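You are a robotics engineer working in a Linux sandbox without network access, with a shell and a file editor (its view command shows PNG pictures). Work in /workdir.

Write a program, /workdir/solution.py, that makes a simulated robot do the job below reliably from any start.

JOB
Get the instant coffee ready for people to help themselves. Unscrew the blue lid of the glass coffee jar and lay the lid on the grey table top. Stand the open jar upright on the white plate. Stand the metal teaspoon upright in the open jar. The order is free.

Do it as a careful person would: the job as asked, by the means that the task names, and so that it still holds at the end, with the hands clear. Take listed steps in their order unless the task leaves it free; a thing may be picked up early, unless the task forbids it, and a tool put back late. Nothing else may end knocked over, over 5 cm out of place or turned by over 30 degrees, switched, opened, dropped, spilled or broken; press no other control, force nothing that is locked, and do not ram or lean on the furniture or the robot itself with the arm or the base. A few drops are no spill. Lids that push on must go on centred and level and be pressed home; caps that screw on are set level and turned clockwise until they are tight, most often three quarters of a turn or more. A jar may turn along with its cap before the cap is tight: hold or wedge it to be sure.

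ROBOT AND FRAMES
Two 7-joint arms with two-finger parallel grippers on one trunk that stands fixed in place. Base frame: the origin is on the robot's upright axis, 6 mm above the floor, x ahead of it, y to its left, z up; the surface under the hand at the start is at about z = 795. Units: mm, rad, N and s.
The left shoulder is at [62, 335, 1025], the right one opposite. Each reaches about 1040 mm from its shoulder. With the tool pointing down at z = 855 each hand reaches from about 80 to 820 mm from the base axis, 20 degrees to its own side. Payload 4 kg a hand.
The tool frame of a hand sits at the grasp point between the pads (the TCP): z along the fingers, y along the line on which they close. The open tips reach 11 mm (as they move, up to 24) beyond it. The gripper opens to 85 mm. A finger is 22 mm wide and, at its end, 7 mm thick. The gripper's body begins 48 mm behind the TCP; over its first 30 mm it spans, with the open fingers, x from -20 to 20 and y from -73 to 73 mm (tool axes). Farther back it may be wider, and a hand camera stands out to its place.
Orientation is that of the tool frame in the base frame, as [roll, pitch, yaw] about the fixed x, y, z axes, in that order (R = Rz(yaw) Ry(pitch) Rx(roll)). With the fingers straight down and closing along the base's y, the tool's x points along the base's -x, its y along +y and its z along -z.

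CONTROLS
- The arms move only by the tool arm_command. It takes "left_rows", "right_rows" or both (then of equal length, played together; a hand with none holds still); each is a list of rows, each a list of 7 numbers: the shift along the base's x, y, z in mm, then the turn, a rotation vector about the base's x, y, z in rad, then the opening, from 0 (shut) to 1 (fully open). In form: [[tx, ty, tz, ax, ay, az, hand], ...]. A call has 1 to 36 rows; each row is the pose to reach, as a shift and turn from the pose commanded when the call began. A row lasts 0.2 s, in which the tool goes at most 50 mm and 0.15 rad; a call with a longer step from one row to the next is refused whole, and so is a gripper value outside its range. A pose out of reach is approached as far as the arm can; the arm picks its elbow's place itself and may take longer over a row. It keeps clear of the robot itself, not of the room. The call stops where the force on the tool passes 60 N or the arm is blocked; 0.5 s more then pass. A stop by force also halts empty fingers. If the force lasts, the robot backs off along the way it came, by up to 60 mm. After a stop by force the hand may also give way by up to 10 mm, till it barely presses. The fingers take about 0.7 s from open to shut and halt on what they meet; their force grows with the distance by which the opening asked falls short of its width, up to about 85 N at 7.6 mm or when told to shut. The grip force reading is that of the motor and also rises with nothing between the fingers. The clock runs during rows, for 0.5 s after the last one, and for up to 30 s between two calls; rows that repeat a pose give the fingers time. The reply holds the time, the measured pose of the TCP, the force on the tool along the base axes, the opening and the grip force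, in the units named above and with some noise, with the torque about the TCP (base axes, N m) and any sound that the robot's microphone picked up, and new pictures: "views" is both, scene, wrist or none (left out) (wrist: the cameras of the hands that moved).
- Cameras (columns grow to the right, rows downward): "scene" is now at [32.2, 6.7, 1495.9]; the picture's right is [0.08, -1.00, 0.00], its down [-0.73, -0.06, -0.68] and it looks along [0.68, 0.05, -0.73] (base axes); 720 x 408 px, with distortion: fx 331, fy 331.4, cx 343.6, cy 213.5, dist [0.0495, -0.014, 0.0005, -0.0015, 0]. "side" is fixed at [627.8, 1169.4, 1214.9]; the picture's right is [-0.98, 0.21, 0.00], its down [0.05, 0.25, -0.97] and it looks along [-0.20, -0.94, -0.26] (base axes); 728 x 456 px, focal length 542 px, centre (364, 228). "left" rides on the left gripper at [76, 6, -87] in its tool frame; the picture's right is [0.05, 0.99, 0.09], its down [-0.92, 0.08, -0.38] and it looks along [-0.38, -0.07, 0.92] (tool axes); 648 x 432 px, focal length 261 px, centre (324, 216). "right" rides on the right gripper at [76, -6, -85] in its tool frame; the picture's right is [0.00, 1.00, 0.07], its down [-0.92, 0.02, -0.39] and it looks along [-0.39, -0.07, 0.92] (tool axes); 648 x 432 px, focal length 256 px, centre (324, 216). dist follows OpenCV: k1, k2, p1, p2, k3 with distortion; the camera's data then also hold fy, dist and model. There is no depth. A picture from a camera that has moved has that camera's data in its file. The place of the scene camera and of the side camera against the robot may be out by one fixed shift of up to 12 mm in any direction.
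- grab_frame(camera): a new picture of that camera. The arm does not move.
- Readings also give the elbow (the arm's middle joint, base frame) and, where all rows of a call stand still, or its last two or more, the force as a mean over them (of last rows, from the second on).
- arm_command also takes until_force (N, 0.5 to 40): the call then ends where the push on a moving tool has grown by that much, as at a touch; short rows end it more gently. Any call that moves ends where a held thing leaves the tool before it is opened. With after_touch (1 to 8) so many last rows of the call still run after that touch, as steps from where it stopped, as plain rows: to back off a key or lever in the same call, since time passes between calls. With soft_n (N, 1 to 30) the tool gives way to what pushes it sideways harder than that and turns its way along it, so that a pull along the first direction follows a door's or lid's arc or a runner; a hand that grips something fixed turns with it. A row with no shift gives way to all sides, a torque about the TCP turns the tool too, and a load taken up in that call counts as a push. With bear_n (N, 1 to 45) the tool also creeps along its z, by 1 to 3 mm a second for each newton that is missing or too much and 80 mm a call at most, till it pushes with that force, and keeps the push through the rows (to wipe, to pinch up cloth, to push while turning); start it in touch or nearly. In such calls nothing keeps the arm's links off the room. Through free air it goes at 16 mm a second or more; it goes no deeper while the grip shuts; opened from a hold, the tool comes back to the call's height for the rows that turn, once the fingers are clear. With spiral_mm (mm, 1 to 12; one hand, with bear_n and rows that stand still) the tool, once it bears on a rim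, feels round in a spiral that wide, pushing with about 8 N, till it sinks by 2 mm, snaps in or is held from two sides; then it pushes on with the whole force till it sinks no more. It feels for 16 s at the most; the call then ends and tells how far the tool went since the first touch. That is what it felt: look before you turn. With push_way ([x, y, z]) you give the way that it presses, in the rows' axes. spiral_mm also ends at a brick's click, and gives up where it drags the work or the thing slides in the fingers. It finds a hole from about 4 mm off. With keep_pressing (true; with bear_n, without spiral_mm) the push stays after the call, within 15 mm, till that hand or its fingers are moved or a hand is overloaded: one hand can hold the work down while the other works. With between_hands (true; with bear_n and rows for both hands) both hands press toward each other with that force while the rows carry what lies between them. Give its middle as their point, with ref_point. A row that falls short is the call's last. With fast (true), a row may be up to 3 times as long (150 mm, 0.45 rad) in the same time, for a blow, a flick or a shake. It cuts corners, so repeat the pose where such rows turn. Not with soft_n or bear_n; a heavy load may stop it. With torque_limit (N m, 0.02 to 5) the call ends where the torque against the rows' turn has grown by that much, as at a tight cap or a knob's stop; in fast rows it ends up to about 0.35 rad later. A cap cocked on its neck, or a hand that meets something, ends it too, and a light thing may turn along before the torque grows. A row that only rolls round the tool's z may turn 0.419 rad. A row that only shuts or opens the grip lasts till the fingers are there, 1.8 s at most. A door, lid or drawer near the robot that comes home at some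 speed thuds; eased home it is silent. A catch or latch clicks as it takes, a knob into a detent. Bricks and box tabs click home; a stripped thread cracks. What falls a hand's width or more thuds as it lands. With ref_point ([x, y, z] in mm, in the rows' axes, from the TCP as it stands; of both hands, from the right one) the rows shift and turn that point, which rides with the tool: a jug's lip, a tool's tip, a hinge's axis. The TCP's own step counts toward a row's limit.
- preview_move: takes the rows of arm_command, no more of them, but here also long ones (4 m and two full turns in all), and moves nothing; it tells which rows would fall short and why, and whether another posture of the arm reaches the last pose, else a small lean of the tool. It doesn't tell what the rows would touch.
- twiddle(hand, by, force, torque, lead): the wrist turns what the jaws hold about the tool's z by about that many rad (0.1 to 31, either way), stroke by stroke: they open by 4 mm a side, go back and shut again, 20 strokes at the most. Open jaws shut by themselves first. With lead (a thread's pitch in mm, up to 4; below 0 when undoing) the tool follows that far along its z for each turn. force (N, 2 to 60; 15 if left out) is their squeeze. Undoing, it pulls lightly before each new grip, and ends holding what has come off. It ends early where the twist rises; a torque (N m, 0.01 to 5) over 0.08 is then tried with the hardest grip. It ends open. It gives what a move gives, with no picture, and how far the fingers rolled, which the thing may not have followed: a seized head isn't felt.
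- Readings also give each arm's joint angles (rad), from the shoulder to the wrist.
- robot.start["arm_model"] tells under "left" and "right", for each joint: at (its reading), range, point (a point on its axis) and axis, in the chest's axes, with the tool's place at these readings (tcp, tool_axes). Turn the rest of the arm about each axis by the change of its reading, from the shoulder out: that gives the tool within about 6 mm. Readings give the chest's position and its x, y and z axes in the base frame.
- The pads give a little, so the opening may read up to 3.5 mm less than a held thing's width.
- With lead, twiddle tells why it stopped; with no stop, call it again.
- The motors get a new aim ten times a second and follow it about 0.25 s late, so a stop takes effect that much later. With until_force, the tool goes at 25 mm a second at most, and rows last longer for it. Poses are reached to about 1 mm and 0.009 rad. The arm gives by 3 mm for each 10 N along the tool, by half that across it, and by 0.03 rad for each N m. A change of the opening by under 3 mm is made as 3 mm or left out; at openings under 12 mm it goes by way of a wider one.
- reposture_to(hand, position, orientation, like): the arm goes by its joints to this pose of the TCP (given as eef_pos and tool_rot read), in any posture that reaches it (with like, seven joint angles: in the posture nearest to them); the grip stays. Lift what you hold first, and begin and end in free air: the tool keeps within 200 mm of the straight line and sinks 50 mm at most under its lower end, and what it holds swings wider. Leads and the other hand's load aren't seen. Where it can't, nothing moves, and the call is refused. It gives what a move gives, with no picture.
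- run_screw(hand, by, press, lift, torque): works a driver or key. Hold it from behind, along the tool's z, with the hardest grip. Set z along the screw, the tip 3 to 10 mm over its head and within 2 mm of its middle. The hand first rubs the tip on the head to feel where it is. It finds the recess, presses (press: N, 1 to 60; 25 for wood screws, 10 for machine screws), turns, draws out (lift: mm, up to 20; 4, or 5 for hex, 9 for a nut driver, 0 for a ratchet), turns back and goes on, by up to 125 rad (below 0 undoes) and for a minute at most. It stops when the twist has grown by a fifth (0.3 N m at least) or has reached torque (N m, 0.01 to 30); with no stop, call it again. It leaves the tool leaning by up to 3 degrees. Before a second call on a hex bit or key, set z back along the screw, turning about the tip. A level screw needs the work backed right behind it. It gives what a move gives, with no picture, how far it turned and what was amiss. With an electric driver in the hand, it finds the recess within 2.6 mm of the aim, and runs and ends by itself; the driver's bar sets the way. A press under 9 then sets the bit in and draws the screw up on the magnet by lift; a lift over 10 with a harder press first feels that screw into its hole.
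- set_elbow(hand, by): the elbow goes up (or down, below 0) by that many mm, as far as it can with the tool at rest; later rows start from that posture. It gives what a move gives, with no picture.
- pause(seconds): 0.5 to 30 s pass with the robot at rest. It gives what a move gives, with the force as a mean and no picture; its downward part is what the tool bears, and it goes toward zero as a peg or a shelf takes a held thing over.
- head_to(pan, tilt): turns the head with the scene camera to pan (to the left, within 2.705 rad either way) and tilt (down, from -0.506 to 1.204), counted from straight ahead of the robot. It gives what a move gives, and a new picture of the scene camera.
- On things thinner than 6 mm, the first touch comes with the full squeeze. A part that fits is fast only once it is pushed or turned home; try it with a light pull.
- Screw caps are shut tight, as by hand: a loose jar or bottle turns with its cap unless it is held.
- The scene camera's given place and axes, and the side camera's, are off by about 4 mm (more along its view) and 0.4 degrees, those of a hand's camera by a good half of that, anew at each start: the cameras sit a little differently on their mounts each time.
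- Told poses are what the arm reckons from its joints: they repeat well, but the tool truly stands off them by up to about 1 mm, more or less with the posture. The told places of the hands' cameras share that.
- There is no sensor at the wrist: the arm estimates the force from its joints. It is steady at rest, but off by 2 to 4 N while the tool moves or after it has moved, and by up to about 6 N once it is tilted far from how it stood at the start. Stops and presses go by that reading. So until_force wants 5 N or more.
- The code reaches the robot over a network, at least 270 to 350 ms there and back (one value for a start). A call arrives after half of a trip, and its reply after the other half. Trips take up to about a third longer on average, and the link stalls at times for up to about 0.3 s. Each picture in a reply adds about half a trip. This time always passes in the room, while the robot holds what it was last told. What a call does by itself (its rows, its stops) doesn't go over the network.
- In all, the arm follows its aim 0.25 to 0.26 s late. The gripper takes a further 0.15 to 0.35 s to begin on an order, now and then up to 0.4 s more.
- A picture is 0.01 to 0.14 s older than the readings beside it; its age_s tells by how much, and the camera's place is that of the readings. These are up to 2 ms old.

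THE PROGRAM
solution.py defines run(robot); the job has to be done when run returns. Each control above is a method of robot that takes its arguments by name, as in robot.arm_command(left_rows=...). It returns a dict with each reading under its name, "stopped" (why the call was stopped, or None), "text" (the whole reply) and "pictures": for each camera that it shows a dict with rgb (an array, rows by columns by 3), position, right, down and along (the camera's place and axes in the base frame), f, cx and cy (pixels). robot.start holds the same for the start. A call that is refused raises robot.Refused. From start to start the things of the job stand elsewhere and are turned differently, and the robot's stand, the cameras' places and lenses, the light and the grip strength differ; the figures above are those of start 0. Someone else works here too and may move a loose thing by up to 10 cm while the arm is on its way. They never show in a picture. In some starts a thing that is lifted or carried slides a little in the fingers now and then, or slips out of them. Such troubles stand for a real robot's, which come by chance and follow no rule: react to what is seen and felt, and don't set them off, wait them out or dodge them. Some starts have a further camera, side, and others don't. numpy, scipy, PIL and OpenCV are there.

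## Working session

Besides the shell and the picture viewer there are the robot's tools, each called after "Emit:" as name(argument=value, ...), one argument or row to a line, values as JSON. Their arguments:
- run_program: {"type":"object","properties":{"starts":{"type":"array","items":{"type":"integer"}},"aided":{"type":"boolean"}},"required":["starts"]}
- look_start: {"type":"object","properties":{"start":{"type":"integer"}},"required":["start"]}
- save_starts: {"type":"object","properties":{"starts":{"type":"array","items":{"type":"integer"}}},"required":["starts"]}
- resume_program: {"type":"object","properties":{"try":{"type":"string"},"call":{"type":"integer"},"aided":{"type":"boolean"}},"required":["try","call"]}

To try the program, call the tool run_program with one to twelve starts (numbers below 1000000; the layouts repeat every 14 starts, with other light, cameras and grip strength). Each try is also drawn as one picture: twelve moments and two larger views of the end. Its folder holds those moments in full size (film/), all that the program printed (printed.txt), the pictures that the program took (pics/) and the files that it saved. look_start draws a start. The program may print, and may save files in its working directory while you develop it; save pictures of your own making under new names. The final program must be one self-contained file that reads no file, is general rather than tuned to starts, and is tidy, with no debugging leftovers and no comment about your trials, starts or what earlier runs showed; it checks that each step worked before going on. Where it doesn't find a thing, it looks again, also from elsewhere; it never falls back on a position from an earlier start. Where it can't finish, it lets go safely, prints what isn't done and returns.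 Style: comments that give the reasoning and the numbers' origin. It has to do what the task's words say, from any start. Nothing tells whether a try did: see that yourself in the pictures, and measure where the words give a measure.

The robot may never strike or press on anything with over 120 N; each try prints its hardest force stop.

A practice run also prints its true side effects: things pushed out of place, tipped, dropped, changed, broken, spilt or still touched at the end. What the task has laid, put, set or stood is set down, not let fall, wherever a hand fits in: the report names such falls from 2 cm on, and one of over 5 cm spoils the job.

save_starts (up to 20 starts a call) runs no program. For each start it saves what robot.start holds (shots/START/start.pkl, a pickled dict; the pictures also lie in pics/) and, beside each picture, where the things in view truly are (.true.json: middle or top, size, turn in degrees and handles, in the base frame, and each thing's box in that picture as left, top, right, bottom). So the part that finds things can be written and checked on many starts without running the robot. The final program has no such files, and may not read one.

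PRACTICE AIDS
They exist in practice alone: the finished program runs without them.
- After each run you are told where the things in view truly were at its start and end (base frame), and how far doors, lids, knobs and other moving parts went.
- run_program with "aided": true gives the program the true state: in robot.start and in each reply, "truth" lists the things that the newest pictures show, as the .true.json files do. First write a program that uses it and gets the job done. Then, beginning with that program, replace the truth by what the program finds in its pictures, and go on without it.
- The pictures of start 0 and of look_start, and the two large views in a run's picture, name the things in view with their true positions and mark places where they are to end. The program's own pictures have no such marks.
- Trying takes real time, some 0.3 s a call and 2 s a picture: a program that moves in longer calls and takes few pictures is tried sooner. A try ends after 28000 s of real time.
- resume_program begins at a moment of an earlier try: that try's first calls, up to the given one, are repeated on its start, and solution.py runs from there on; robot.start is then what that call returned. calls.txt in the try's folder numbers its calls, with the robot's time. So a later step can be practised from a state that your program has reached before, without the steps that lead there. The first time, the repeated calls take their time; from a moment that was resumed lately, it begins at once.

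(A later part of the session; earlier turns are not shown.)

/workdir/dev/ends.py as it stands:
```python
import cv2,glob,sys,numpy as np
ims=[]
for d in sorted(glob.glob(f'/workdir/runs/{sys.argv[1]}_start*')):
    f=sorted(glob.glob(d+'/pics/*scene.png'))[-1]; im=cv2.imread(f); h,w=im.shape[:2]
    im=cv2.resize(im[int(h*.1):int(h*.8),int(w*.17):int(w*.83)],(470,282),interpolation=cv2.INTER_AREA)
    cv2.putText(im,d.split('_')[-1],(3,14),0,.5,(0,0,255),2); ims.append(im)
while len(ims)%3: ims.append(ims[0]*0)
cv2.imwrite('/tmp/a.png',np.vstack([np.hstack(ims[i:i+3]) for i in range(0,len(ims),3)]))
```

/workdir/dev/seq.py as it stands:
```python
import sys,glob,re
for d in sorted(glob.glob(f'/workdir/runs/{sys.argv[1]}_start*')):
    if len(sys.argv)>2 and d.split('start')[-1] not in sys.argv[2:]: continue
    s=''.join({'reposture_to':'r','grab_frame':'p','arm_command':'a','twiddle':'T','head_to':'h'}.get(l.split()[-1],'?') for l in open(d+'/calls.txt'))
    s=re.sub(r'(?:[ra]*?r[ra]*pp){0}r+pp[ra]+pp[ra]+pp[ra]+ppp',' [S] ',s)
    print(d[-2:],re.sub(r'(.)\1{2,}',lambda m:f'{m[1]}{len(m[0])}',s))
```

Emit:
run_program(
  starts=[138,140,141,142,143,144,145,146,147,148,149,150],
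)

```text
start 138: the program ran to its end; ended at 871 s after 316 calls; force stops 0; side effects: none; picture: runs/061_start138/film.png
truly, at the start (base frame, mm): coffee jar middle [724.0, -82.0, 877.0], turned -116.0 degrees; sorting table top top [610.0, -96.0, 796.0], turned -97.0 degrees; side plate middle [804.0, 267.0, 806.0], turned 74.0 degrees; teaspoon middle [770.0, -281.0, 803.0], turned 128.0 degrees; lid middle [724.0, -82.0, 950.0], turned -72.0 degrees; original contract middle [508.0, -266.0, 798.0], turned -118.0 degrees; requisition form middle [507.0, 47.0, 796.0], its own corners [[391.0, 180.0, 796.0], [349.0, -32.0, 796.0], [623.0, -85.0, 796.0], [665.0, 127.0, 796.0]], 100% lying open; circular middle [540.0, 315.0, 796.0], its own corners [[408.0, 433.0, 796.0], [393.0, 217.0, 796.0], [672.0, 198.0, 796.0], [687.0, 413.0, 796.0]], 100% lying open
truly, at the end (base frame, mm): coffee jar middle [809.0, 263.0, 883.0], turned -79.0 degrees; sorting table top top [610.0, -96.0, 796.0], turned -97.0 degrees; side plate middle [804.0, 267.0, 806.0], turned 74.0 degrees; teaspoon middle [814.0, 255.0, 883.0], turned -11.0 degrees; blank paper block middle [418.0, -545.0, 811.0], turned -98.0 degrees; circular middle [540.0, 315.0, 796.0], its own corners [[408.0, 433.0, 796.0], [393.0, 217.0, 796.0], [672.0, 198.0, 796.0], [687.0, 413.0, 796.0]], 100% lying open; original contract middle [508.0, -266.0, 798.0], turned -118.0 degrees; mug middle [713.0, -593.0, 843.0], turned -46.0 degrees; lid middle [694.0, -348.0, 809.0], turned -39.0 degrees
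Setback: the jar is not where it was
Setback: stopped (left hand): the held thing left the tool; the commanded pose is now the measured one
Setback: stopped in row 5 (right hand): the held thing left the tool; the commanded pose is now the measured one
Setback: the spoon could not be passed on as it was held
Setback: stopped in row 5 (right hand): the held thing left the tool; the commanded pose is now the measured one
Done: the lid lies on the table, and the jar stands on the plate with the spoon in it.

start 140: the program ran to its end; ended at 454 s after 170 calls; force stops 0; side effects: none; picture: runs/061_start140/film.png
truly, at the start (base frame, mm): coffee jar middle [738.0, 64.0, 876.0], turned -178.0 degrees; sorting table top top [524.0, 60.0, 795.0], turned -85.0 degrees; side plate middle [694.0, 361.0, 804.0], turned 163.0 degrees; teaspoon middle [661.0, -61.0, 802.0], turned 92.0 degrees; original contract middle [461.0, -126.0, 796.0], turned -76.0 degrees; requisition form middle [394.0, 180.0, 795.0], its own corners [[253.0, 287.0, 795.0], [255.0, 71.0, 795.0], [534.0, 74.0, 795.0], [532.0, 290.0, 795.0]], 100% lying open
truly, at the end (base frame, mm): coffee jar middle [693.0, 362.0, 882.0], turned -161.0 degrees; sorting table top top [524.0, 60.0, 795.0], turned -85.0 degrees; side plate middle [694.0, 361.0, 804.0], turned 163.0 degrees; teaspoon middle [699.0, 355.0, 887.0], turned -142.0 degrees; blank paper block middle [422.0, -409.0, 809.0], turned -89.0 degrees; circular middle [372.0, 449.0, 795.0], its own corners [[220.0, 538.0, 795.0], [248.0, 324.0, 795.0], [525.0, 361.0, 795.0], [496.0, 575.0, 795.0]], 100% lying open; mug middle [681.0, -306.0, 842.0], turned -92.0 degrees
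Setback: the fingers missed the spoon
Done: the lid lies on the table, and the jar stands on the plate with the spoon in it.

start 141: the program ran to its end; ended at 459 s after 172 calls; force stops 0; side effects: none; picture: runs/061_start141/film.png
truly, at the start (base frame, mm): coffee jar middle [573.0, 147.0, 885.0], turned -58.0 degrees; sorting table top top [462.0, -41.0, 803.0], turned -89.0 degrees; side plate middle [636.0, 339.0, 813.0], turned 102.0 degrees; teaspoon middle [623.0, -104.0, 810.0], turned -3.0 degrees; lid middle [572.0, 147.0, 957.0], turned -58.0 degrees; requisition form middle [340.0, 88.0, 803.0], its own corners [[207.0, 203.0, 803.0], [195.0, -12.0, 804.0], [473.0, -28.0, 803.0], [486.0, 187.0, 803.0]], 100% lying open; circular middle [337.0, 358.0, 803.0], its own corners [[191.0, 456.0, 803.0], [205.0, 241.0, 803.0], [483.0, 259.0, 803.0], [470.0, 474.0, 803.0]], 100% lying open; original contract middle [393.0, -192.0, 805.0], turned -87.0 degrees
truly, at the end (base frame, mm): coffee jar middle [640.0, 335.0, 891.0], turned -40.0 degrees; sorting table top top [462.0, -41.0, 803.0], turned -89.0 degrees; side plate middle [636.0, 339.0, 813.0], turned 102.0 degrees; teaspoon middle [642.0, 330.0, 894.0], turned -108.0 degrees; blank paper block middle [366.0, -436.0, 818.0], turned -84.0 degrees; mug middle [715.0, -423.0, 851.0], turned -64.0 degrees; circular middle [337.0, 358.0, 803.0], its own corners [[191.0, 456.0, 803.0], [205.0, 241.0, 803.0], [483.0, 259.0, 803.0], [470.0, 474.0, 803.0]], 100% lying open
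Setback: the fingers missed the spoon
Done: the lid lies on the table, and the jar stands on the plate with the spoon in it.

start 142: the program ran to its end; ended at 384 s after 136 calls; force stops 0; side effects: none; picture: runs/061_start142/film.png
truly, at the start (base frame, mm): coffee jar middle [643.0, 52.0, 889.0], turned -67.0 degrees; sorting table top top [502.0, -31.0, 808.0], turned -96.0 degrees; side plate middle [709.0, 257.0, 818.0], turned 179.0 degrees; teaspoon middle [728.0, -281.0, 815.0], turned 107.0 degrees; original contract middle [384.0, -181.0, 810.0], turned -106.0 degrees; requisition form middle [397.0, 111.0, 808.0], its own corners [[279.0, 242.0, 808.0], [241.0, 30.0, 808.0], [515.0, -20.0, 808.0], [554.0, 193.0, 808.0]], 100% lying open; lid middle [643.0, 52.0, 961.0], turned -67.0 degrees; circular middle [426.0, 380.0, 808.0], its own corners [[293.0, 495.0, 808.0], [281.0, 280.0, 808.0], [560.0, 264.0, 808.0], [572.0, 480.0, 808.0]], 100% lying open
truly, at the end (base frame, mm): coffee jar middle [709.0, 259.0, 896.0], turned -50.0 degrees; sorting table top top [502.0, -31.0, 808.0], turned -96.0 degrees; side plate middle [709.0, 257.0, 818.0], turned 179.0 degrees; teaspoon middle [707.0, 259.0, 898.0], turned -92.0 degrees; mug middle [643.0, -465.0, 855.0], turned -37.0 degrees; circular middle [426.0, 380.0, 808.0], its own corners [[293.0, 495.0, 808.0], [281.0, 280.0, 808.0], [560.0, 264.0, 808.0], [572.0, 480.0, 808.0]], 100% lying open; blank paper block middle [335.0, -474.0, 823.0], turned -101.0 degrees
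Done: the lid lies on the table, and the jar stands on the plate with the spoon in it.

start 143: the program ran to its end; ended at 365 s after 135 calls; force stops 0; side effects: none; picture: runs/061_start143/film.png
truly, at the start (base frame, mm): coffee jar middle [490.0, 115.0, 883.0], turned 179.0 degrees; sorting table top top [542.0, -1.0, 801.0], turned 85.0 degrees; side plate middle [325.0, -136.0, 811.0], turned -96.0 degrees; teaspoon middle [304.0, 31.0, 808.0], turned 53.0 degrees; lid middle [490.0, 115.0, 955.0], turned -124.0 degrees
truly, at the end (base frame, mm): coffee jar middle [326.0, -135.0, 889.0], turned -155.0 degrees; sorting table top top [542.0, -1.0, 801.0], turned 85.0 degrees; side plate middle [325.0, -136.0, 811.0], turned -96.0 degrees; teaspoon middle [329.0, -131.0, 893.0], turned 136.0 degrees; mug middle [421.0, 503.0, 849.0], turned 65.0 degrees; circular middle [627.0, -410.0, 801.0], its own corners [[763.0, -523.0, 801.0], [770.0, -307.0, 801.0], [491.0, -297.0, 801.0], [484.0, -513.0, 801.0]], 100% lying open; blank paper block middle [692.0, 455.0, 816.0], turned 85.0 degrees
Done: the lid lies on the table, and the jar stands on the plate with the spoon in it.

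start 144: the program ran to its end; ended at 362 s after 132 calls; force stops 0; side effects: none; picture: runs/061_start144/film.png
truly, at the start (base frame, mm): coffee jar middle [678.0, -154.0, 889.0], turned -7.0 degrees; sorting table top top [457.0, -55.0, 808.0], turned -91.0 degrees; side plate middle [663.0, 181.0, 818.0], turned -128.0 degrees; teaspoon middle [531.0, -125.0, 815.0], turned 70.0 degrees; requisition form middle [339.0, 77.0, 808.0], its own corners [[210.0, 197.0, 808.0], [191.0, -19.0, 808.0], [469.0, -43.0, 808.0], [488.0, 172.0, 808.0]], 100% lying open; circular middle [344.0, 347.0, 808.0], its own corners [[201.0, 450.0, 808.0], [208.0, 234.0, 808.0], [487.0, 244.0, 808.0], [479.0, 460.0, 808.0]], 100% lying open; lid middle [678.0, -154.0, 962.0], turned 10.0 degrees; original contract middle [354.0, -268.0, 810.0], turned -72.0 degrees
truly, at the end (base frame, mm): coffee jar middle [665.0, 184.0, 896.0], turned -1.0 degrees; sorting table top top [457.0, -55.0, 808.0], turned -91.0 degrees; side plate middle [663.0, 181.0, 818.0], turned -128.0 degrees; teaspoon middle [662.0, 181.0, 899.0], turned -82.0 degrees; mug middle [598.0, -566.0, 855.0], turned -135.0 degrees; lid middle [587.0, 345.0, 821.0], turned -34.0 degrees; blank paper block middle [318.0, -520.0, 823.0], turned -82.0 degrees; circular middle [344.0, 347.0, 808.0], its own corners [[201.0, 450.0, 808.0], [208.0, 234.0, 808.0], [487.0, 244.0, 808.0], [479.0, 460.0, 808.0]], 100% lying open; original contract middle [354.0, -268.0, 810.0], turned -72.0 degrees
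Done: the lid lies on the table, and the jar stands on the plate with the spoon in it.

start 145: the program ran to its end; ended at 447 s after 164 calls; force stops 0; side effects: none; picture: runs/061_start145/film.png
truly, at the start (base frame, mm): coffee jar middle [436.0, 226.0, 881.0], turned 20.0 degrees; sorting table top top [597.0, -17.0, 799.0], turned 87.0 degrees; side plate middle [430.0, -225.0, 809.0], turned 99.0 degrees; teaspoon middle [413.0, 70.0, 806.0], turned 104.0 degrees; lid middle [436.0, 226.0, 954.0], turned 108.0 degrees; mug middle [433.0, 394.0, 847.0], turned 81.0 degrees
truly, at the end (base frame, mm): coffee jar middle [430.0, -224.0, 887.0], turned 13.0 degrees; sorting table top top [597.0, -17.0, 799.0], turned 87.0 degrees; side plate middle [430.0, -225.0, 809.0], turned 99.0 degrees; teaspoon middle [430.0, -218.0, 891.0], turned 155.0 degrees; mug middle [433.0, 394.0, 847.0], turned 81.0 degrees; circular middle [697.0, -422.0, 800.0], its own corners [[837.0, -530.0, 799.0], [836.0, -314.0, 800.0], [557.0, -315.0, 799.0], [558.0, -531.0, 799.0]], 100% lying open
Setback: the fingers missed the spoon
Done: the lid lies on the table, and the jar stands on the plate with the spoon in it.

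start 146: the program ran to its end; ended at 386 s after 138 calls; force stops 0; side effects: none; picture: runs/061_start146/film.png
truly, at the start (base frame, mm): coffee jar middle [743.0, -48.0, 889.0], turned -55.0 degrees; sorting table top top [529.0, 14.0, 808.0], turned -93.0 degrees; side plate middle [748.0, 311.0, 817.0], turned -140.0 degrees; teaspoon middle [665.0, -260.0, 815.0], turned -125.0 degrees; requisition form middle [415.0, 150.0, 808.0], its own corners [[290.0, 274.0, 808.0], [264.0, 59.0, 808.0], [541.0, 26.0, 808.0], [567.0, 241.0, 808.0]], 100% lying open; original contract middle [405.0, -110.0, 809.0], turned -94.0 degrees
truly, at the end (base frame, mm): coffee jar middle [752.0, 308.0, 895.0], turned -38.0 degrees; sorting table top top [529.0, 14.0, 808.0], turned -93.0 degrees; side plate middle [748.0, 311.0, 817.0], turned -140.0 degrees; teaspoon middle [756.0, 303.0, 900.0], turned -24.0 degrees; mug middle [657.0, -447.0, 855.0], turned -36.0 degrees; blank paper block middle [386.0, -443.0, 822.0], turned -93.0 degrees; circular middle [429.0, 420.0, 808.0], its own corners [[289.0, 527.0, 808.0], [290.0, 311.0, 808.0], [569.0, 312.0, 808.0], [568.0, 528.0, 808.0]], 100% lying open
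Done: the lid lies on the table, and the jar stands on the plate with the spoon in it.

start 147: the program ran to its end; ended at 817 s after 318 calls; force stops 0; side effects: none; picture: runs/061_start147/film.png
truly, at the start (base frame, mm): coffee jar middle [638.0, -32.0, 882.0], turned -80.0 degrees; sorting table top top [543.0, -26.0, 800.0], turned -89.0 degrees; side plate middle [746.0, 177.0, 810.0], turned 36.0 degrees; teaspoon middle [661.0, -301.0, 807.0], turned 8.0 degrees; requisition form middle [421.0, 102.0, 800.0], its own corners [[288.0, 217.0, 800.0], [276.0, 2.0, 800.0], [555.0, -13.0, 800.0], [566.0, 203.0, 800.0]], 100% lying open; lid middle [638.0, -32.0, 954.0], turned -39.0 degrees; original contract middle [427.0, -230.0, 802.0], turned -87.0 degrees; circular middle [417.0, 372.0, 800.0], its own corners [[270.0, 470.0, 800.0], [285.0, 255.0, 800.0], [563.0, 274.0, 800.0], [548.0, 490.0, 800.0]], 100% lying open
truly, at the end (base frame, mm): coffee jar middle [742.0, 175.0, 888.0], turned -59.0 degrees; sorting table top top [543.0, -26.0, 800.0], turned -89.0 degrees; side plate middle [746.0, 177.0, 810.0], turned 36.0 degrees; teaspoon middle [743.0, 173.0, 886.0], turned 12.0 degrees; blank paper block middle [426.0, -491.0, 815.0], turned -98.0 degrees; circular middle [417.0, 372.0, 800.0], its own corners [[270.0, 470.0, 800.0], [285.0, 255.0, 800.0], [563.0, 274.0, 800.0], [548.0, 490.0, 800.0]], 100% lying open; mug middle [712.0, -493.0, 848.0], turned -148.0 degrees
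Setback: the fingers missed the spoon
Setback: stopped in row 5 (right hand): the held thing left the tool; the commanded pose is now the measured one
Setback: stopped in row 4 (right hand): the held thing left the tool; the commanded pose is now the measured one
Setback: stopped in row 5 (right hand): the held thing left the tool; the commanded pose is now the measured one
Setback: stopped (right hand): the held thing left the tool; the commanded pose is now the measured one
Setback: the fingers missed the spoon
Done: the lid lies on the table, and the jar stands on the plate with the spoon in it.

start 148: the program ran to its end; ended at 379 s after 137 calls; force stops 0; side effects: none; picture: runs/061_start148/film.png
truly, at the start (base frame, mm): coffee jar middle [757.0, -219.0, 872.0], turned -164.0 degrees; sorting table top top [496.0, -26.0, 790.0], turned -94.0 degrees; side plate middle [691.0, -9.0, 800.0], turned -67.0 degrees; teaspoon middle [599.0, -363.0, 797.0], turned 166.0 degrees; requisition form middle [384.0, 111.0, 791.0], its own corners [[260.0, 237.0, 791.0], [231.0, 23.0, 791.0], [508.0, -14.0, 791.0], [536.0, 200.0, 791.0]], 100% lying open; original contract middle [365.0, -164.0, 792.0], turned -91.0 degrees; lid middle [757.0, -219.0, 944.0], turned -164.0 degrees
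truly, at the end (base frame, mm): coffee jar middle [693.0, -6.0, 878.0], turned -138.0 degrees; sorting table top top [496.0, -26.0, 790.0], turned -94.0 degrees; side plate middle [691.0, -9.0, 800.0], turned -67.0 degrees; teaspoon middle [689.0, -10.0, 878.0], turned -140.0 degrees; mug middle [637.0, -476.0, 838.0], turned -144.0 degrees; blank paper block middle [342.0, -459.0, 805.0], turned -90.0 degrees; circular middle [401.0, 381.0, 791.0], its own corners [[262.0, 490.0, 791.0], [260.0, 274.0, 791.0], [539.0, 271.0, 791.0], [541.0, 487.0, 791.0]], 100% lying open
Done: the lid lies on the table, and the jar stands on the plate with the spoon in it.

start 149: the program ran to its end; ended at 382 s after 135 calls; force stops 0; side effects: none; picture: runs/061_start149/film.png
truly, at the start (base frame, mm): coffee jar middle [632.0, -65.0, 872.0], turned -165.0 degrees; sorting table top top [454.0, -9.0, 790.0], turned -91.0 degrees; side plate middle [646.0, 331.0, 800.0], turned -25.0 degrees; teaspoon middle [601.0, -222.0, 797.0], turned 165.0 degrees; lid middle [632.0, -65.0, 944.0], turned -85.0 degrees; original contract middle [405.0, -151.0, 792.0], turned -97.0 degrees; requisition form middle [336.0, 123.0, 790.0], its own corners [[206.0, 242.0, 790.0], [188.0, 27.0, 790.0], [466.0, 4.0, 790.0], [484.0, 219.0, 790.0]], 100% lying open; blank paper block middle [378.0, -471.0, 805.0], turned -89.0 degrees; circular middle [340.0, 393.0, 790.0], its own corners [[196.0, 496.0, 790.0], [204.0, 280.0, 790.0], [483.0, 291.0, 790.0], [475.0, 506.0, 790.0]], 100% lying open
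truly, at the end (base frame, mm): coffee jar middle [649.0, 331.0, 878.0], turned -140.0 degrees; sorting table top top [454.0, -9.0, 790.0], turned -91.0 degrees; side plate middle [646.0, 331.0, 800.0], turned -25.0 degrees; teaspoon middle [650.0, 326.0, 879.0], turned -107.0 degrees; blank paper block middle [378.0, -471.0, 805.0], turned -89.0 degrees; mug middle [665.0, -424.0, 838.0], turned -136.0 degrees; lid middle [578.0, -307.0, 803.0], turned -42.0 degrees; circular middle [340.0, 393.0, 790.0], its own corners [[196.0, 496.0, 790.0], [204.0, 280.0, 790.0], [483.0, 291.0, 790.0], [475.0, 506.0, 790.0]], 100% lying open
Done: the lid lies on the table, and the jar stands on the plate with the spoon in it.

start 150: the simulator could not run this start; take another
```

```bash
cd /workdir && ls runs | grep 061; ls runs/061_start150 2>/dev/null; sed -i "s|^    f=sorted(glob.glob(d+'/pics/\*scene.png'))\[-1\]|    if not glob.glob(d+'/pics/*scene.png'): continue\n&|" dev/ends.py; python dev/ends.py 061
```

```text
061_start138
061_start140
061_start141
061_start142
061_start143
061_start144
061_start145
061_start146
061_start147
061_start148
061_start149
061_start150
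pics
printed.txt
solution.py
```

View /tmp/a.png

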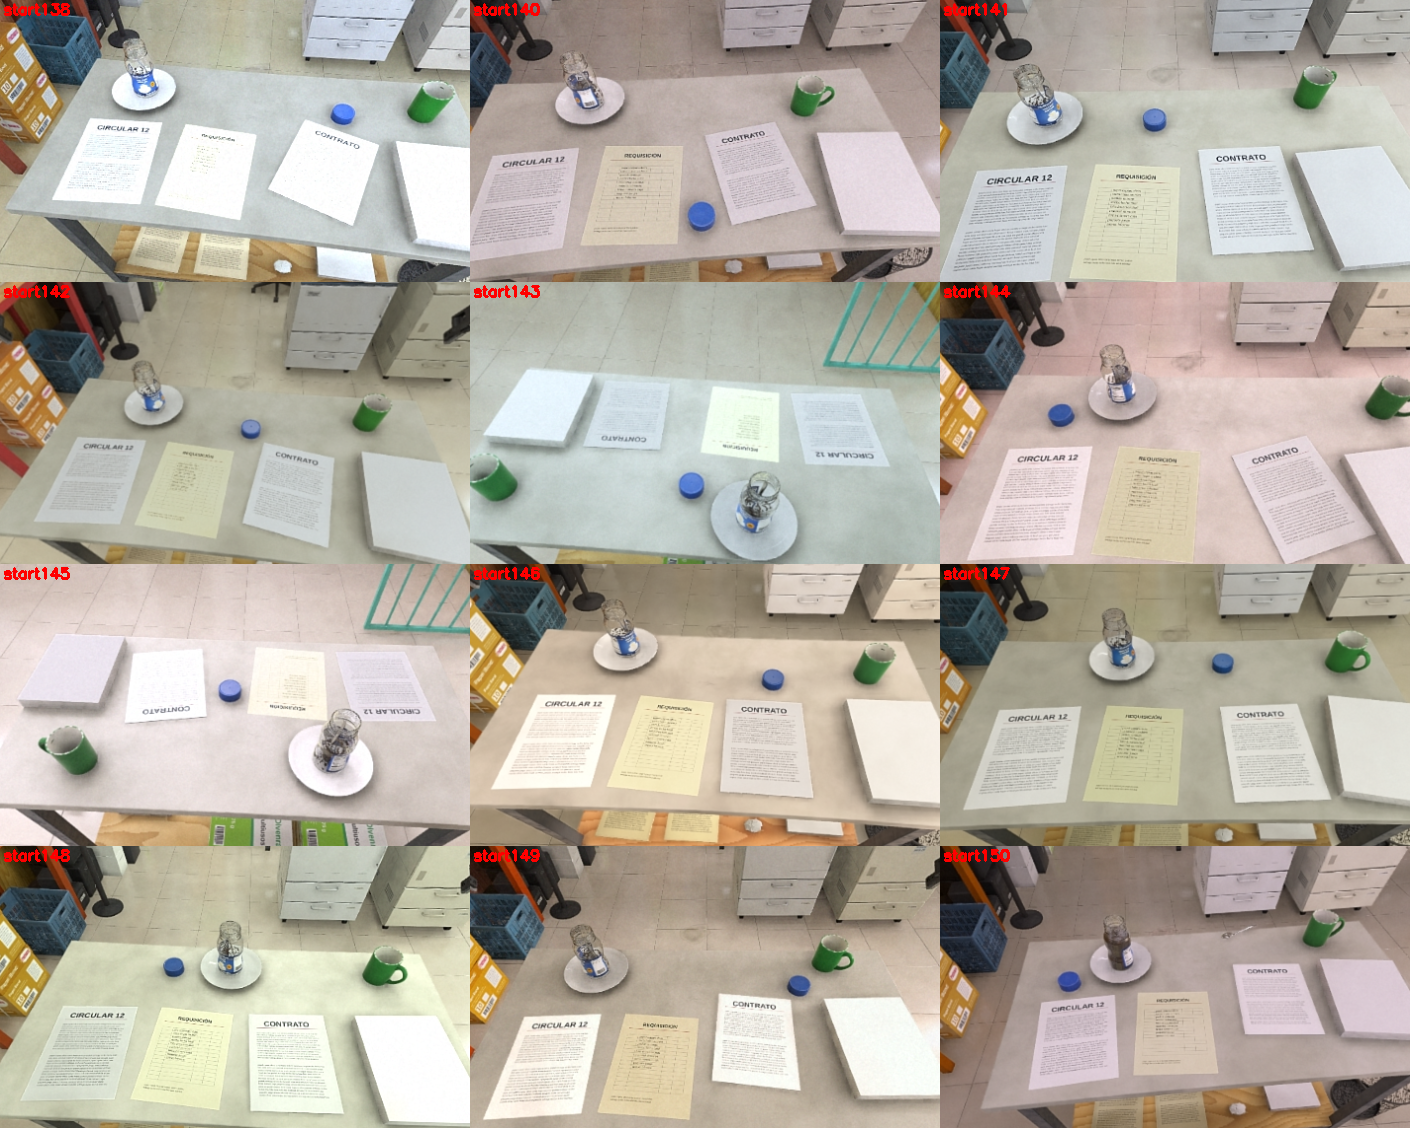

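Emit:
run_program(
  starts=[151,152,153,154,155,156,157,158,159,160,161,164],
)

```text
start 151: the program ran to its end; ended at 391 s after 141 calls; force stops 0; side effects: none; picture: runs/062_start151/film.png
truly, at the start (base frame, mm): coffee jar middle [713.0, 47.0, 878.0], turned -147.0 degrees; sorting table top top [492.0, 92.0, 796.0], turned -85.0 degrees; side plate middle [627.0, 460.0, 806.0], turned -12.0 degrees; teaspoon middle [762.0, -126.0, 803.0], turned -53.0 degrees; requisition form middle [361.0, 210.0, 797.0], its own corners [[219.0, 315.0, 797.0], [224.0, 99.0, 797.0], [503.0, 106.0, 797.0], [498.0, 322.0, 797.0]], 100% lying open; original contract middle [494.0, -38.0, 798.0], turned -79.0 degrees; circular middle [335.0, 479.0, 797.0], its own corners [[182.0, 566.0, 797.0], [213.0, 352.0, 797.0], [489.0, 393.0, 797.0], [458.0, 606.0, 797.0]], 100% lying open; lid middle [713.0, 47.0, 950.0], turned -128.0 degrees; blank paper block middle [515.0, -310.0, 811.0], turned -78.0 degrees
truly, at the end (base frame, mm): coffee jar middle [629.0, 458.0, 884.0], turned -117.0 degrees; sorting table top top [492.0, 92.0, 796.0], turned -85.0 degrees; side plate middle [627.0, 460.0, 806.0], turned -12.0 degrees; teaspoon middle [621.0, 446.0, 887.0], turned -130.0 degrees; blank paper block middle [515.0, -310.0, 811.0], turned -78.0 degrees; circular middle [335.0, 479.0, 797.0], its own corners [[182.0, 566.0, 797.0], [213.0, 352.0, 797.0], [489.0, 393.0, 797.0], [458.0, 606.0, 797.0]], 100% lying open
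Done: the lid lies on the table, and the jar stands on the plate with the spoon in it.

start 152: the program ran to its end; ended at 398 s after 138 calls; force stops 0; side effects: none; picture: runs/062_start152/film.png
truly, at the start (base frame, mm): coffee jar middle [724.0, -81.0, 877.0], turned -116.0 degrees; sorting table top top [610.0, -96.0, 796.0], turned -97.0 degrees; side plate middle [804.0, 268.0, 806.0], turned 74.0 degrees; teaspoon middle [771.0, -281.0, 803.0], turned 128.0 degrees; original contract middle [508.0, -266.0, 798.0], turned -118.0 degrees; requisition form middle [507.0, 48.0, 796.0], its own corners [[391.0, 180.0, 796.0], [349.0, -32.0, 796.0], [623.0, -85.0, 796.0], [664.0, 127.0, 796.0]], 100% lying open; circular middle [540.0, 316.0, 796.0], its own corners [[408.0, 433.0, 796.0], [393.0, 218.0, 796.0], [671.0, 198.0, 796.0], [686.0, 414.0, 796.0]], 100% lying open; lid middle [724.0, -81.0, 950.0], turned -72.0 degrees
truly, at the end (base frame, mm): coffee jar middle [807.0, 267.0, 883.0], turned -89.0 degrees; sorting table top top [610.0, -96.0, 796.0], turned -97.0 degrees; side plate middle [804.0, 268.0, 806.0], turned 74.0 degrees; teaspoon middle [804.0, 265.0, 887.0], turned -20.0 degrees; blank paper block middle [419.0, -544.0, 811.0], turned -98.0 degrees; circular middle [540.0, 316.0, 796.0], its own corners [[408.0, 433.0, 796.0], [393.0, 218.0, 796.0], [671.0, 198.0, 796.0], [686.0, 414.0, 796.0]], 100% lying open; original contract middle [508.0, -266.0, 798.0], turned -118.0 degrees; mug middle [713.0, -593.0, 843.0], turned -45.0 degrees
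Done: the lid lies on the table, and the jar stands on the plate with the spoon in it.

start 153: the program ran to its end; ended at 465 s after 173 calls; force stops 0; side effects: none; picture: runs/062_start153/film.png
truly, at the start (base frame, mm): coffee jar middle [684.0, -80.0, 883.0], turned -60.0 degrees; sorting table top top [513.0, 0.0, 801.0], turned -94.0 degrees; side plate middle [717.0, 375.0, 811.0], turned 169.0 degrees; teaspoon middle [603.0, -205.0, 808.0], turned 82.0 degrees; original contract middle [422.0, -108.0, 803.0], turned -95.0 degrees; lid middle [684.0, -80.0, 955.0], turned -46.0 degrees; blank paper block middle [380.0, -446.0, 816.0], turned -101.0 degrees; requisition form middle [404.0, 139.0, 802.0], its own corners [[282.0, 266.0, 802.0], [250.0, 53.0, 802.0], [526.0, 12.0, 802.0], [558.0, 225.0, 802.0]], 100% lying open
truly, at the end (base frame, mm): coffee jar middle [715.0, 376.0, 889.0], turned -28.0 degrees; sorting table top top [513.0, 0.0, 801.0], turned -94.0 degrees; side plate middle [717.0, 375.0, 811.0], turned 169.0 degrees; teaspoon middle [712.0, 371.0, 891.0], turned -76.0 degrees; blank paper block middle [380.0, -446.0, 816.0], turned -101.0 degrees; circular middle [425.0, 408.0, 802.0], its own corners [[288.0, 520.0, 802.0], [283.0, 304.0, 802.0], [562.0, 297.0, 802.0], [567.0, 512.0, 802.0]], 100% lying open; mug middle [717.0, -366.0, 849.0], turned -90.0 degrees
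Setback: the fingers missed the spoon
Done: the lid lies on the table, and the jar stands on the plate with the spoon in it.

start 154: the program ran to its end; ended at 386 s after 141 calls; force stops 0; side effects: none; picture: runs/062_start154/film.png
truly, at the start (base frame, mm): coffee jar middle [738.0, 64.0, 876.0], turned -178.0 degrees; sorting table top top [524.0, 60.0, 795.0], turned -85.0 degrees; side plate middle [694.0, 361.0, 804.0], turned 163.0 degrees; teaspoon middle [661.0, -61.0, 802.0], turned 92.0 degrees; requisition form middle [394.0, 180.0, 795.0], its own corners [[253.0, 287.0, 795.0], [255.0, 71.0, 795.0], [534.0, 74.0, 795.0], [532.0, 290.0, 795.0]], 100% lying open; original contract middle [461.0, -126.0, 796.0], turned -76.0 degrees; lid middle [738.0, 64.0, 948.0], turned -178.0 degrees; circular middle [372.0, 449.0, 795.0], its own corners [[220.0, 538.0, 795.0], [248.0, 324.0, 795.0], [525.0, 361.0, 795.0], [496.0, 575.0, 795.0]], 100% lying open
truly, at the end (base frame, mm): coffee jar middle [695.0, 364.0, 882.0], turned -160.0 degrees; sorting table top top [524.0, 60.0, 795.0], turned -85.0 degrees; side plate middle [694.0, 361.0, 804.0], turned 163.0 degrees; teaspoon middle [694.0, 361.0, 887.0], turned -71.0 degrees; blank paper block middle [422.0, -409.0, 809.0], turned -89.0 degrees; circular middle [372.0, 449.0, 795.0], its own corners [[220.0, 538.0, 795.0], [248.0, 324.0, 795.0], [525.0, 361.0, 795.0], [496.0, 575.0, 795.0]], 100% lying open; mug middle [681.0, -306.0, 842.0], turned -92.0 degrees
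Done: the lid lies on the table, and the jar stands on the plate with the spoon in it.

start 155: the program ran to its end; ended at 544 s after 203 calls; force stops 0; side effects: none; picture: runs/062_start155/film.png
truly, at the start (base frame, mm): coffee jar middle [573.0, 147.0, 885.0], turned -58.0 degrees; sorting table top top [462.0, -41.0, 803.0], turned -89.0 degrees; side plate middle [636.0, 339.0, 813.0], turned 102.0 degrees; teaspoon middle [623.0, -104.0, 810.0], turned -3.0 degrees; lid middle [572.0, 147.0, 957.0], turned -58.0 degrees; original contract middle [393.0, -192.0, 805.0], turned -87.0 degrees; requisition form middle [340.0, 88.0, 803.0], its own corners [[207.0, 203.0, 803.0], [195.0, -12.0, 804.0], [473.0, -28.0, 803.0], [486.0, 187.0, 803.0]], 100% lying open
truly, at the end (base frame, mm): coffee jar middle [638.0, 343.0, 891.0], turned -45.0 degrees; sorting table top top [462.0, -41.0, 803.0], turned -89.0 degrees; side plate middle [636.0, 339.0, 813.0], turned 102.0 degrees; teaspoon middle [645.0, 337.0, 900.0], turned -108.0 degrees; blank paper block middle [366.0, -436.0, 818.0], turned -84.0 degrees; mug middle [715.0, -423.0, 851.0], turned -64.0 degrees; circular middle [337.0, 358.0, 803.0], its own corners [[191.0, 456.0, 803.0], [205.0, 241.0, 803.0], [483.0, 259.0, 803.0], [470.0, 474.0, 803.0]], 100% lying open
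Setback: stopped in row 5 (right hand): the held thing left the tool; the commanded pose is now the measured one
Setback: stopped in row 5 (right hand): the held thing left the tool; the commanded pose is now the measured one
Done: the lid lies on the table, and the jar stands on the plate with the spoon in it.

start 156: the program ran to its end; ended at 460 s after 165 calls; force stops 0; side effects: none; picture: runs/062_start156/film.png
truly, at the start (base frame, mm): coffee jar middle [643.0, 52.0, 889.0], turned -67.0 degrees; sorting table top top [502.0, -31.0, 808.0], turned -96.0 degrees; side plate middle [709.0, 257.0, 818.0], turned 179.0 degrees; teaspoon middle [728.0, -281.0, 815.0], turned 107.0 degrees; original contract middle [384.0, -181.0, 810.0], turned -106.0 degrees; lid middle [643.0, 52.0, 961.0], turned -67.0 degrees; requisition form middle [397.0, 111.0, 808.0], its own corners [[279.0, 242.0, 808.0], [241.0, 30.0, 808.0], [515.0, -20.0, 808.0], [554.0, 193.0, 808.0]], 100% lying open
truly, at the end (base frame, mm): coffee jar middle [711.0, 258.0, 896.0], turned -50.0 degrees; sorting table top top [502.0, -31.0, 808.0], turned -96.0 degrees; side plate middle [709.0, 257.0, 818.0], turned 179.0 degrees; teaspoon middle [713.0, 257.0, 896.0], turned -92.0 degrees; mug middle [643.0, -465.0, 855.0], turned -37.0 degrees; circular middle [426.0, 380.0, 808.0], its own corners [[293.0, 495.0, 808.0], [281.0, 280.0, 808.0], [560.0, 264.0, 808.0], [572.0, 480.0, 808.0]], 100% lying open; blank paper block middle [335.0, -474.0, 823.0], turned -101.0 degrees
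Setback: the fingers missed the spoon
Done: the lid lies on the table, and the jar stands on the plate with the spoon in it.

start 157: the program ran to its end; ended at 366 s after 134 calls; force stops 0; side effects: none; picture: runs/062_start157/film.png
truly, at the start (base frame, mm): coffee jar middle [490.0, 115.0, 883.0], turned 179.0 degrees; sorting table top top [542.0, -1.0, 801.0], turned 85.0 degrees; side plate middle [325.0, -136.0, 811.0], turned -96.0 degrees; teaspoon middle [304.0, 31.0, 808.0], turned 53.0 degrees; lid middle [490.0, 115.0, 955.0], turned -124.0 degrees; mug middle [421.0, 503.0, 849.0], turned 65.0 degrees
truly, at the end (base frame, mm): coffee jar middle [326.0, -138.0, 889.0], turned -151.0 degrees; sorting table top top [542.0, -1.0, 801.0], turned 85.0 degrees; side plate middle [325.0, -136.0, 811.0], turned -96.0 degrees; teaspoon middle [324.0, -131.0, 894.0], turned 126.0 degrees; mug middle [421.0, 503.0, 849.0], turned 65.0 degrees; circular middle [627.0, -410.0, 801.0], its own corners [[763.0, -523.0, 801.0], [770.0, -307.0, 801.0], [491.0, -297.0, 801.0], [484.0, -513.0, 801.0]], 100% lying open; blank paper block middle [692.0, 455.0, 816.0], turned 85.0 degrees
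Done: the lid lies on the table, and the jar stands on the plate with the spoon in it.

start 158: the program ran to its end; ended at 356 s after 132 calls; force stops 0; side effects: none; picture: runs/062_start158/film.png
truly, at the start (base frame, mm): coffee jar middle [678.0, -154.0, 889.0], turned -7.0 degrees; sorting table top top [457.0, -55.0, 808.0], turned -91.0 degrees; side plate middle [663.0, 181.0, 818.0], turned -128.0 degrees; teaspoon middle [531.0, -125.0, 815.0], turned 70.0 degrees; requisition form middle [339.0, 77.0, 808.0], its own corners [[210.0, 197.0, 808.0], [191.0, -19.0, 808.0], [469.0, -43.0, 808.0], [488.0, 172.0, 808.0]], 100% lying open; original contract middle [354.0, -268.0, 810.0], turned -72.0 degrees; lid middle [678.0, -154.0, 962.0], turned 10.0 degrees; circular middle [344.0, 347.0, 808.0], its own corners [[201.0, 450.0, 808.0], [208.0, 234.0, 808.0], [487.0, 244.0, 808.0], [479.0, 460.0, 808.0]], 100% lying open
truly, at the end (base frame, mm): coffee jar middle [662.0, 172.0, 896.0], turned 0.0 degrees; sorting table top top [457.0, -55.0, 808.0], turned -91.0 degrees; side plate middle [663.0, 181.0, 818.0], turned -128.0 degrees; teaspoon middle [669.0, 168.0, 902.0], turned -168.0 degrees; mug middle [598.0, -566.0, 855.0], turned -135.0 degrees; lid middle [592.0, 346.0, 821.0], turned -33.0 degrees; blank paper block middle [318.0, -520.0, 823.0], turned -82.0 degrees; circular middle [344.0, 347.0, 808.0], its own corners [[201.0, 450.0, 808.0], [208.0, 234.0, 808.0], [487.0, 244.0, 808.0], [479.0, 460.0, 808.0]], 100% lying open; original contract middle [354.0, -268.0, 810.0], turned -72.0 degrees
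Done: the lid lies on the table, and the jar stands on the plate with the spoon in it.

start 159: the program ran to its end; ended at 425 s after 165 calls; force stops 0; side effects: none; picture: runs/062_start159/film.png
truly, at the start (base frame, mm): coffee jar middle [436.0, 226.0, 881.0], turned 20.0 degrees; sorting table top top [597.0, -17.0, 799.0], turned 87.0 degrees; side plate middle [430.0, -225.0, 809.0], turned 99.0 degrees; teaspoon middle [413.0, 70.0, 806.0], turned 104.0 degrees; lid middle [436.0, 226.0, 954.0], turned 108.0 degrees; mug middle [433.0, 394.0, 847.0], turned 81.0 degrees
truly, at the end (base frame, mm): coffee jar middle [432.0, -228.0, 887.0], turned 12.0 degrees; sorting table top top [597.0, -17.0, 799.0], turned 87.0 degrees; side plate middle [430.0, -225.0, 809.0], turned 99.0 degrees; teaspoon middle [431.0, -219.0, 886.0], turned 117.0 degrees; mug middle [433.0, 394.0, 847.0], turned 81.0 degrees; circular middle [697.0, -422.0, 800.0], its own corners [[837.0, -530.0, 799.0], [836.0, -314.0, 800.0], [557.0, -315.0, 799.0], [558.0, -531.0, 799.0]], 100% lying open
Setback: stopped (left hand): the held thing left the tool; the commanded pose is now the measured one
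Done: the lid lies on the table, and the jar stands on the plate with the spoon in it.

start 160: the program ran to its end; ended at 395 s after 138 calls; force stops 0; side effects: none; picture: runs/062_start160/film.png
truly, at the start (base frame, mm): coffee jar middle [743.0, -48.0, 889.0], turned -55.0 degrees; sorting table top top [529.0, 14.0, 808.0], turned -93.0 degrees; side plate middle [748.0, 311.0, 817.0], turned -140.0 degrees; teaspoon middle [665.0, -260.0, 815.0], turned -125.0 degrees; requisition form middle [415.0, 150.0, 808.0], its own corners [[290.0, 274.0, 808.0], [264.0, 59.0, 808.0], [541.0, 26.0, 808.0], [567.0, 241.0, 808.0]], 100% lying open; original contract middle [405.0, -110.0, 809.0], turned -94.0 degrees; blank paper block middle [386.0, -443.0, 822.0], turned -93.0 degrees; lid middle [743.0, -48.0, 962.0], turned -2.0 degrees
truly, at the end (base frame, mm): coffee jar middle [750.0, 311.0, 895.0], turned -38.0 degrees; sorting table top top [529.0, 14.0, 808.0], turned -93.0 degrees; side plate middle [748.0, 311.0, 817.0], turned -140.0 degrees; teaspoon middle [753.0, 308.0, 898.0], turned -54.0 degrees; mug middle [657.0, -447.0, 855.0], turned -36.0 degrees; blank paper block middle [386.0, -443.0, 822.0], turned -93.0 degrees; circular middle [429.0, 420.0, 808.0], its own corners [[289.0, 527.0, 808.0], [290.0, 311.0, 808.0], [569.0, 312.0, 808.0], [568.0, 528.0, 808.0]], 100% lying open
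Done: the lid lies on the table, and the jar stands on the plate with the spoon in it.

start 161: the program ran to its end; ended at 359 s after 133 calls; force stops 0; side effects: none; picture: runs/062_start161/film.png
truly, at the start (base frame, mm): coffee jar middle [638.0, -32.0, 882.0], turned -80.0 degrees; sorting table top top [543.0, -26.0, 800.0], turned -89.0 degrees; side plate middle [746.0, 177.0, 810.0], turned 36.0 degrees; teaspoon middle [661.0, -301.0, 807.0], turned 8.0 degrees; lid middle [638.0, -32.0, 954.0], turned -39.0 degrees; original contract middle [427.0, -230.0, 802.0], turned -87.0 degrees; requisition form middle [421.0, 102.0, 800.0], its own corners [[288.0, 217.0, 800.0], [276.0, 2.0, 800.0], [555.0, -13.0, 800.0], [566.0, 203.0, 800.0]], 100% lying open
truly, at the end (base frame, mm): coffee jar middle [745.0, 176.0, 888.0], turned -55.0 degrees; sorting table top top [543.0, -26.0, 800.0], turned -89.0 degrees; side plate middle [746.0, 177.0, 810.0], turned 36.0 degrees; teaspoon middle [748.0, 171.0, 892.0], turned -63.0 degrees; blank paper block middle [426.0, -491.0, 815.0], turned -98.0 degrees; circular middle [417.0, 372.0, 800.0], its own corners [[270.0, 470.0, 800.0], [285.0, 255.0, 800.0], [563.0, 274.0, 800.0], [548.0, 490.0, 800.0]], 100% lying open; mug middle [712.0, -493.0, 848.0], turned -148.0 degrees
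Done: the lid lies on the table, and the jar stands on the plate with the spoon in it.

start 164: the program ran to its end; ended at 370 s after 137 calls; force stops 0; side effects: none; picture: runs/062_start164/film.png
truly, at the start (base frame, mm): coffee jar middle [724.0, -106.0, 881.0], turned 75.0 degrees; sorting table top top [621.0, -125.0, 800.0], turned -85.0 degrees; side plate middle [751.0, 166.0, 809.0], turned 43.0 degrees; teaspoon middle [849.0, -150.0, 807.0], turned -95.0 degrees; circular middle [465.0, 262.0, 800.0], its own corners [[312.0, 349.0, 800.0], [343.0, 135.0, 800.0], [619.0, 175.0, 800.0], [588.0, 389.0, 800.0]], 100% lying open; requisition form middle [490.0, -7.0, 800.0], its own corners [[348.0, 98.0, 800.0], [353.0, -118.0, 800.0], [632.0, -112.0, 800.0], [627.0, 104.0, 800.0]], 100% lying open
truly, at the end (base frame, mm): coffee jar middle [754.0, 169.0, 887.0], turned 57.0 degrees; sorting table top top [621.0, -125.0, 800.0], turned -85.0 degrees; side plate middle [751.0, 166.0, 809.0], turned 43.0 degrees; teaspoon middle [755.0, 165.0, 891.0], turned -62.0 degrees; blank paper block middle [594.0, -572.0, 814.0], turned -94.0 degrees; lid middle [658.0, 317.0, 812.0], turned 43.0 degrees; original contract middle [608.0, -311.0, 801.0], turned -90.0 degrees; circular middle [465.0, 262.0, 800.0], its own corners [[312.0, 349.0, 800.0], [343.0, 135.0, 800.0], [619.0, 175.0, 800.0], [588.0, 389.0, 800.0]], 100% lying open
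Done: the lid lies on the table, and the jar stands on the plate with the spoon in it.
```

```bash
cd /workdir && cat runs/061_start150/printed.txt; ls -l --time-style=+%T runs/061_start150/pics/*.png | awk '{print $6,$7}' | sed 's|runs.*/||' | tail -8; python dev/ends.py 062; python dev/seq.py 062 155 159 153 156; python dev/seq.py 061 138 147; python - <<'E'
import cv2,glob,numpy as np
F=sorted(glob.glob('/workdir/runs/061_start150/pics/*.png'))[-4:]
I=[cv2.resize(cv2.imread(f),(540,360)) for f in F]
cv2.imwrite('/tmp/b.png',np.vstack([np.hstack(I[:2]),np.hstack(I[2:])]))
E
df -h /workdir | tail -1
```

```text
Setback: stopped (right hand): the held thing left the tool; the commanded pose is now the measured one
Setback: the fingers missed the spoon
Setback: the spoon is not where it was
Setback: stopped (right hand): the held thing left the tool; the commanded pose is now the measured one
Setback: the spoon is not where it was
Setback: the fingers missed the spoon
Setback: the fingers missed the spoon
Setback: the fingers missed the spoon
Setback: the spoon is not where it was
Setback: the fingers missed the spoon
Setback: the fingers missed the spoon
Setback: the spoon is not where it was
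Setback: the spoon does not stay in its place
Setback: the spoon is not where it was
Setback: the spoon was not picked up
Setback: the fingers missed the spoon
Setback: the spoon is not where it was
Setback: the fingers missed the spoon
Setback: the spoon is not where it was
Setback: the spoon is not where it was
Setback: the spoon was not picked up
Setback: the spoon is not where it was
Setback: the spoon is not where it was
Setback: the spoon was not picked up
Setback: the spoon is not where it was
Setback: the spoon is not where it was
Setback: the spoon is not where it was
Setback: the spoon was not picked up
Setback: the spoon is not where it was
Setback: the spoon is not where it was
Setback: the spoon is not where it was
Setback: the spoon was not picked up
Setback: the spoon is not where it was
Setback: the spoon is not where it was
Setback: the spoon is not where it was
Setback: the spoon was not picked up
Setback: the spoon is not where it was
Setback: the spoon is not where it was
Setback: the spoon is not where it was
Setback: the spoon was not picked up
Setback: the spoon is not where it was
Setback: the spoon is not where it was
Setback: the spoon was not picked up
Setback: the spoon is not where it was
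Setback: the spoon is not where it was
Setback: the spoon is not where it was
Setback: the spoon was not picked up
00:00:00 713_right.png
00:00:00 716_left.png
00:00:00 717_right.png
00:00:00 720_left.png
00:00:00 721_right.png
00:00:00 722_scene.png
00:00:00 725_right.png
00:00:00 727_right.png
53 h [S] r3papa5rrpaaTa5ra7rraarrpa8 [S] rpara7ra [S] rpara6rara5r4ppaapa6rara [S] 
55 h [S] r3papa7rrpaaTa3ra7raarpa8 [S] rpara7ra [S] rpara7ra [S] rpa7rara5r5prprppaapa6rara [S] 
56 h [S] r4papa5rpaaTa3ra7raarpa8 [S] rpa8ra [S] rpara6rara5r4ppaapa6rara [S] 
59 h [S] r3papaarpaaTa3rra7raarpa8 [S] rpa7rara [S] rpara6rara5r3ppaapa6rara [S] 
38 h [S] r3papa [S] r3papa5rpaaTa3ra7raarrpa8 [S] rpa7rara5rraara [S] rrpara7rra [S] r3para6r3ara4r3a5ra [S] rrpa8rra [S] rrpara6rara5r4ppaapa6rara [S] 
47 h [S] r3papaarpaaTa12raarpa8 [S] rpara7ra [S] rpara7ra [S] rpara7ra [S] rpara7ra [S] rpara6rara [S] rpara7ra [S] rpara8rara6r4ppaapa6rara [S] 
/dev/vda        252G   13G   69G  16% /
```

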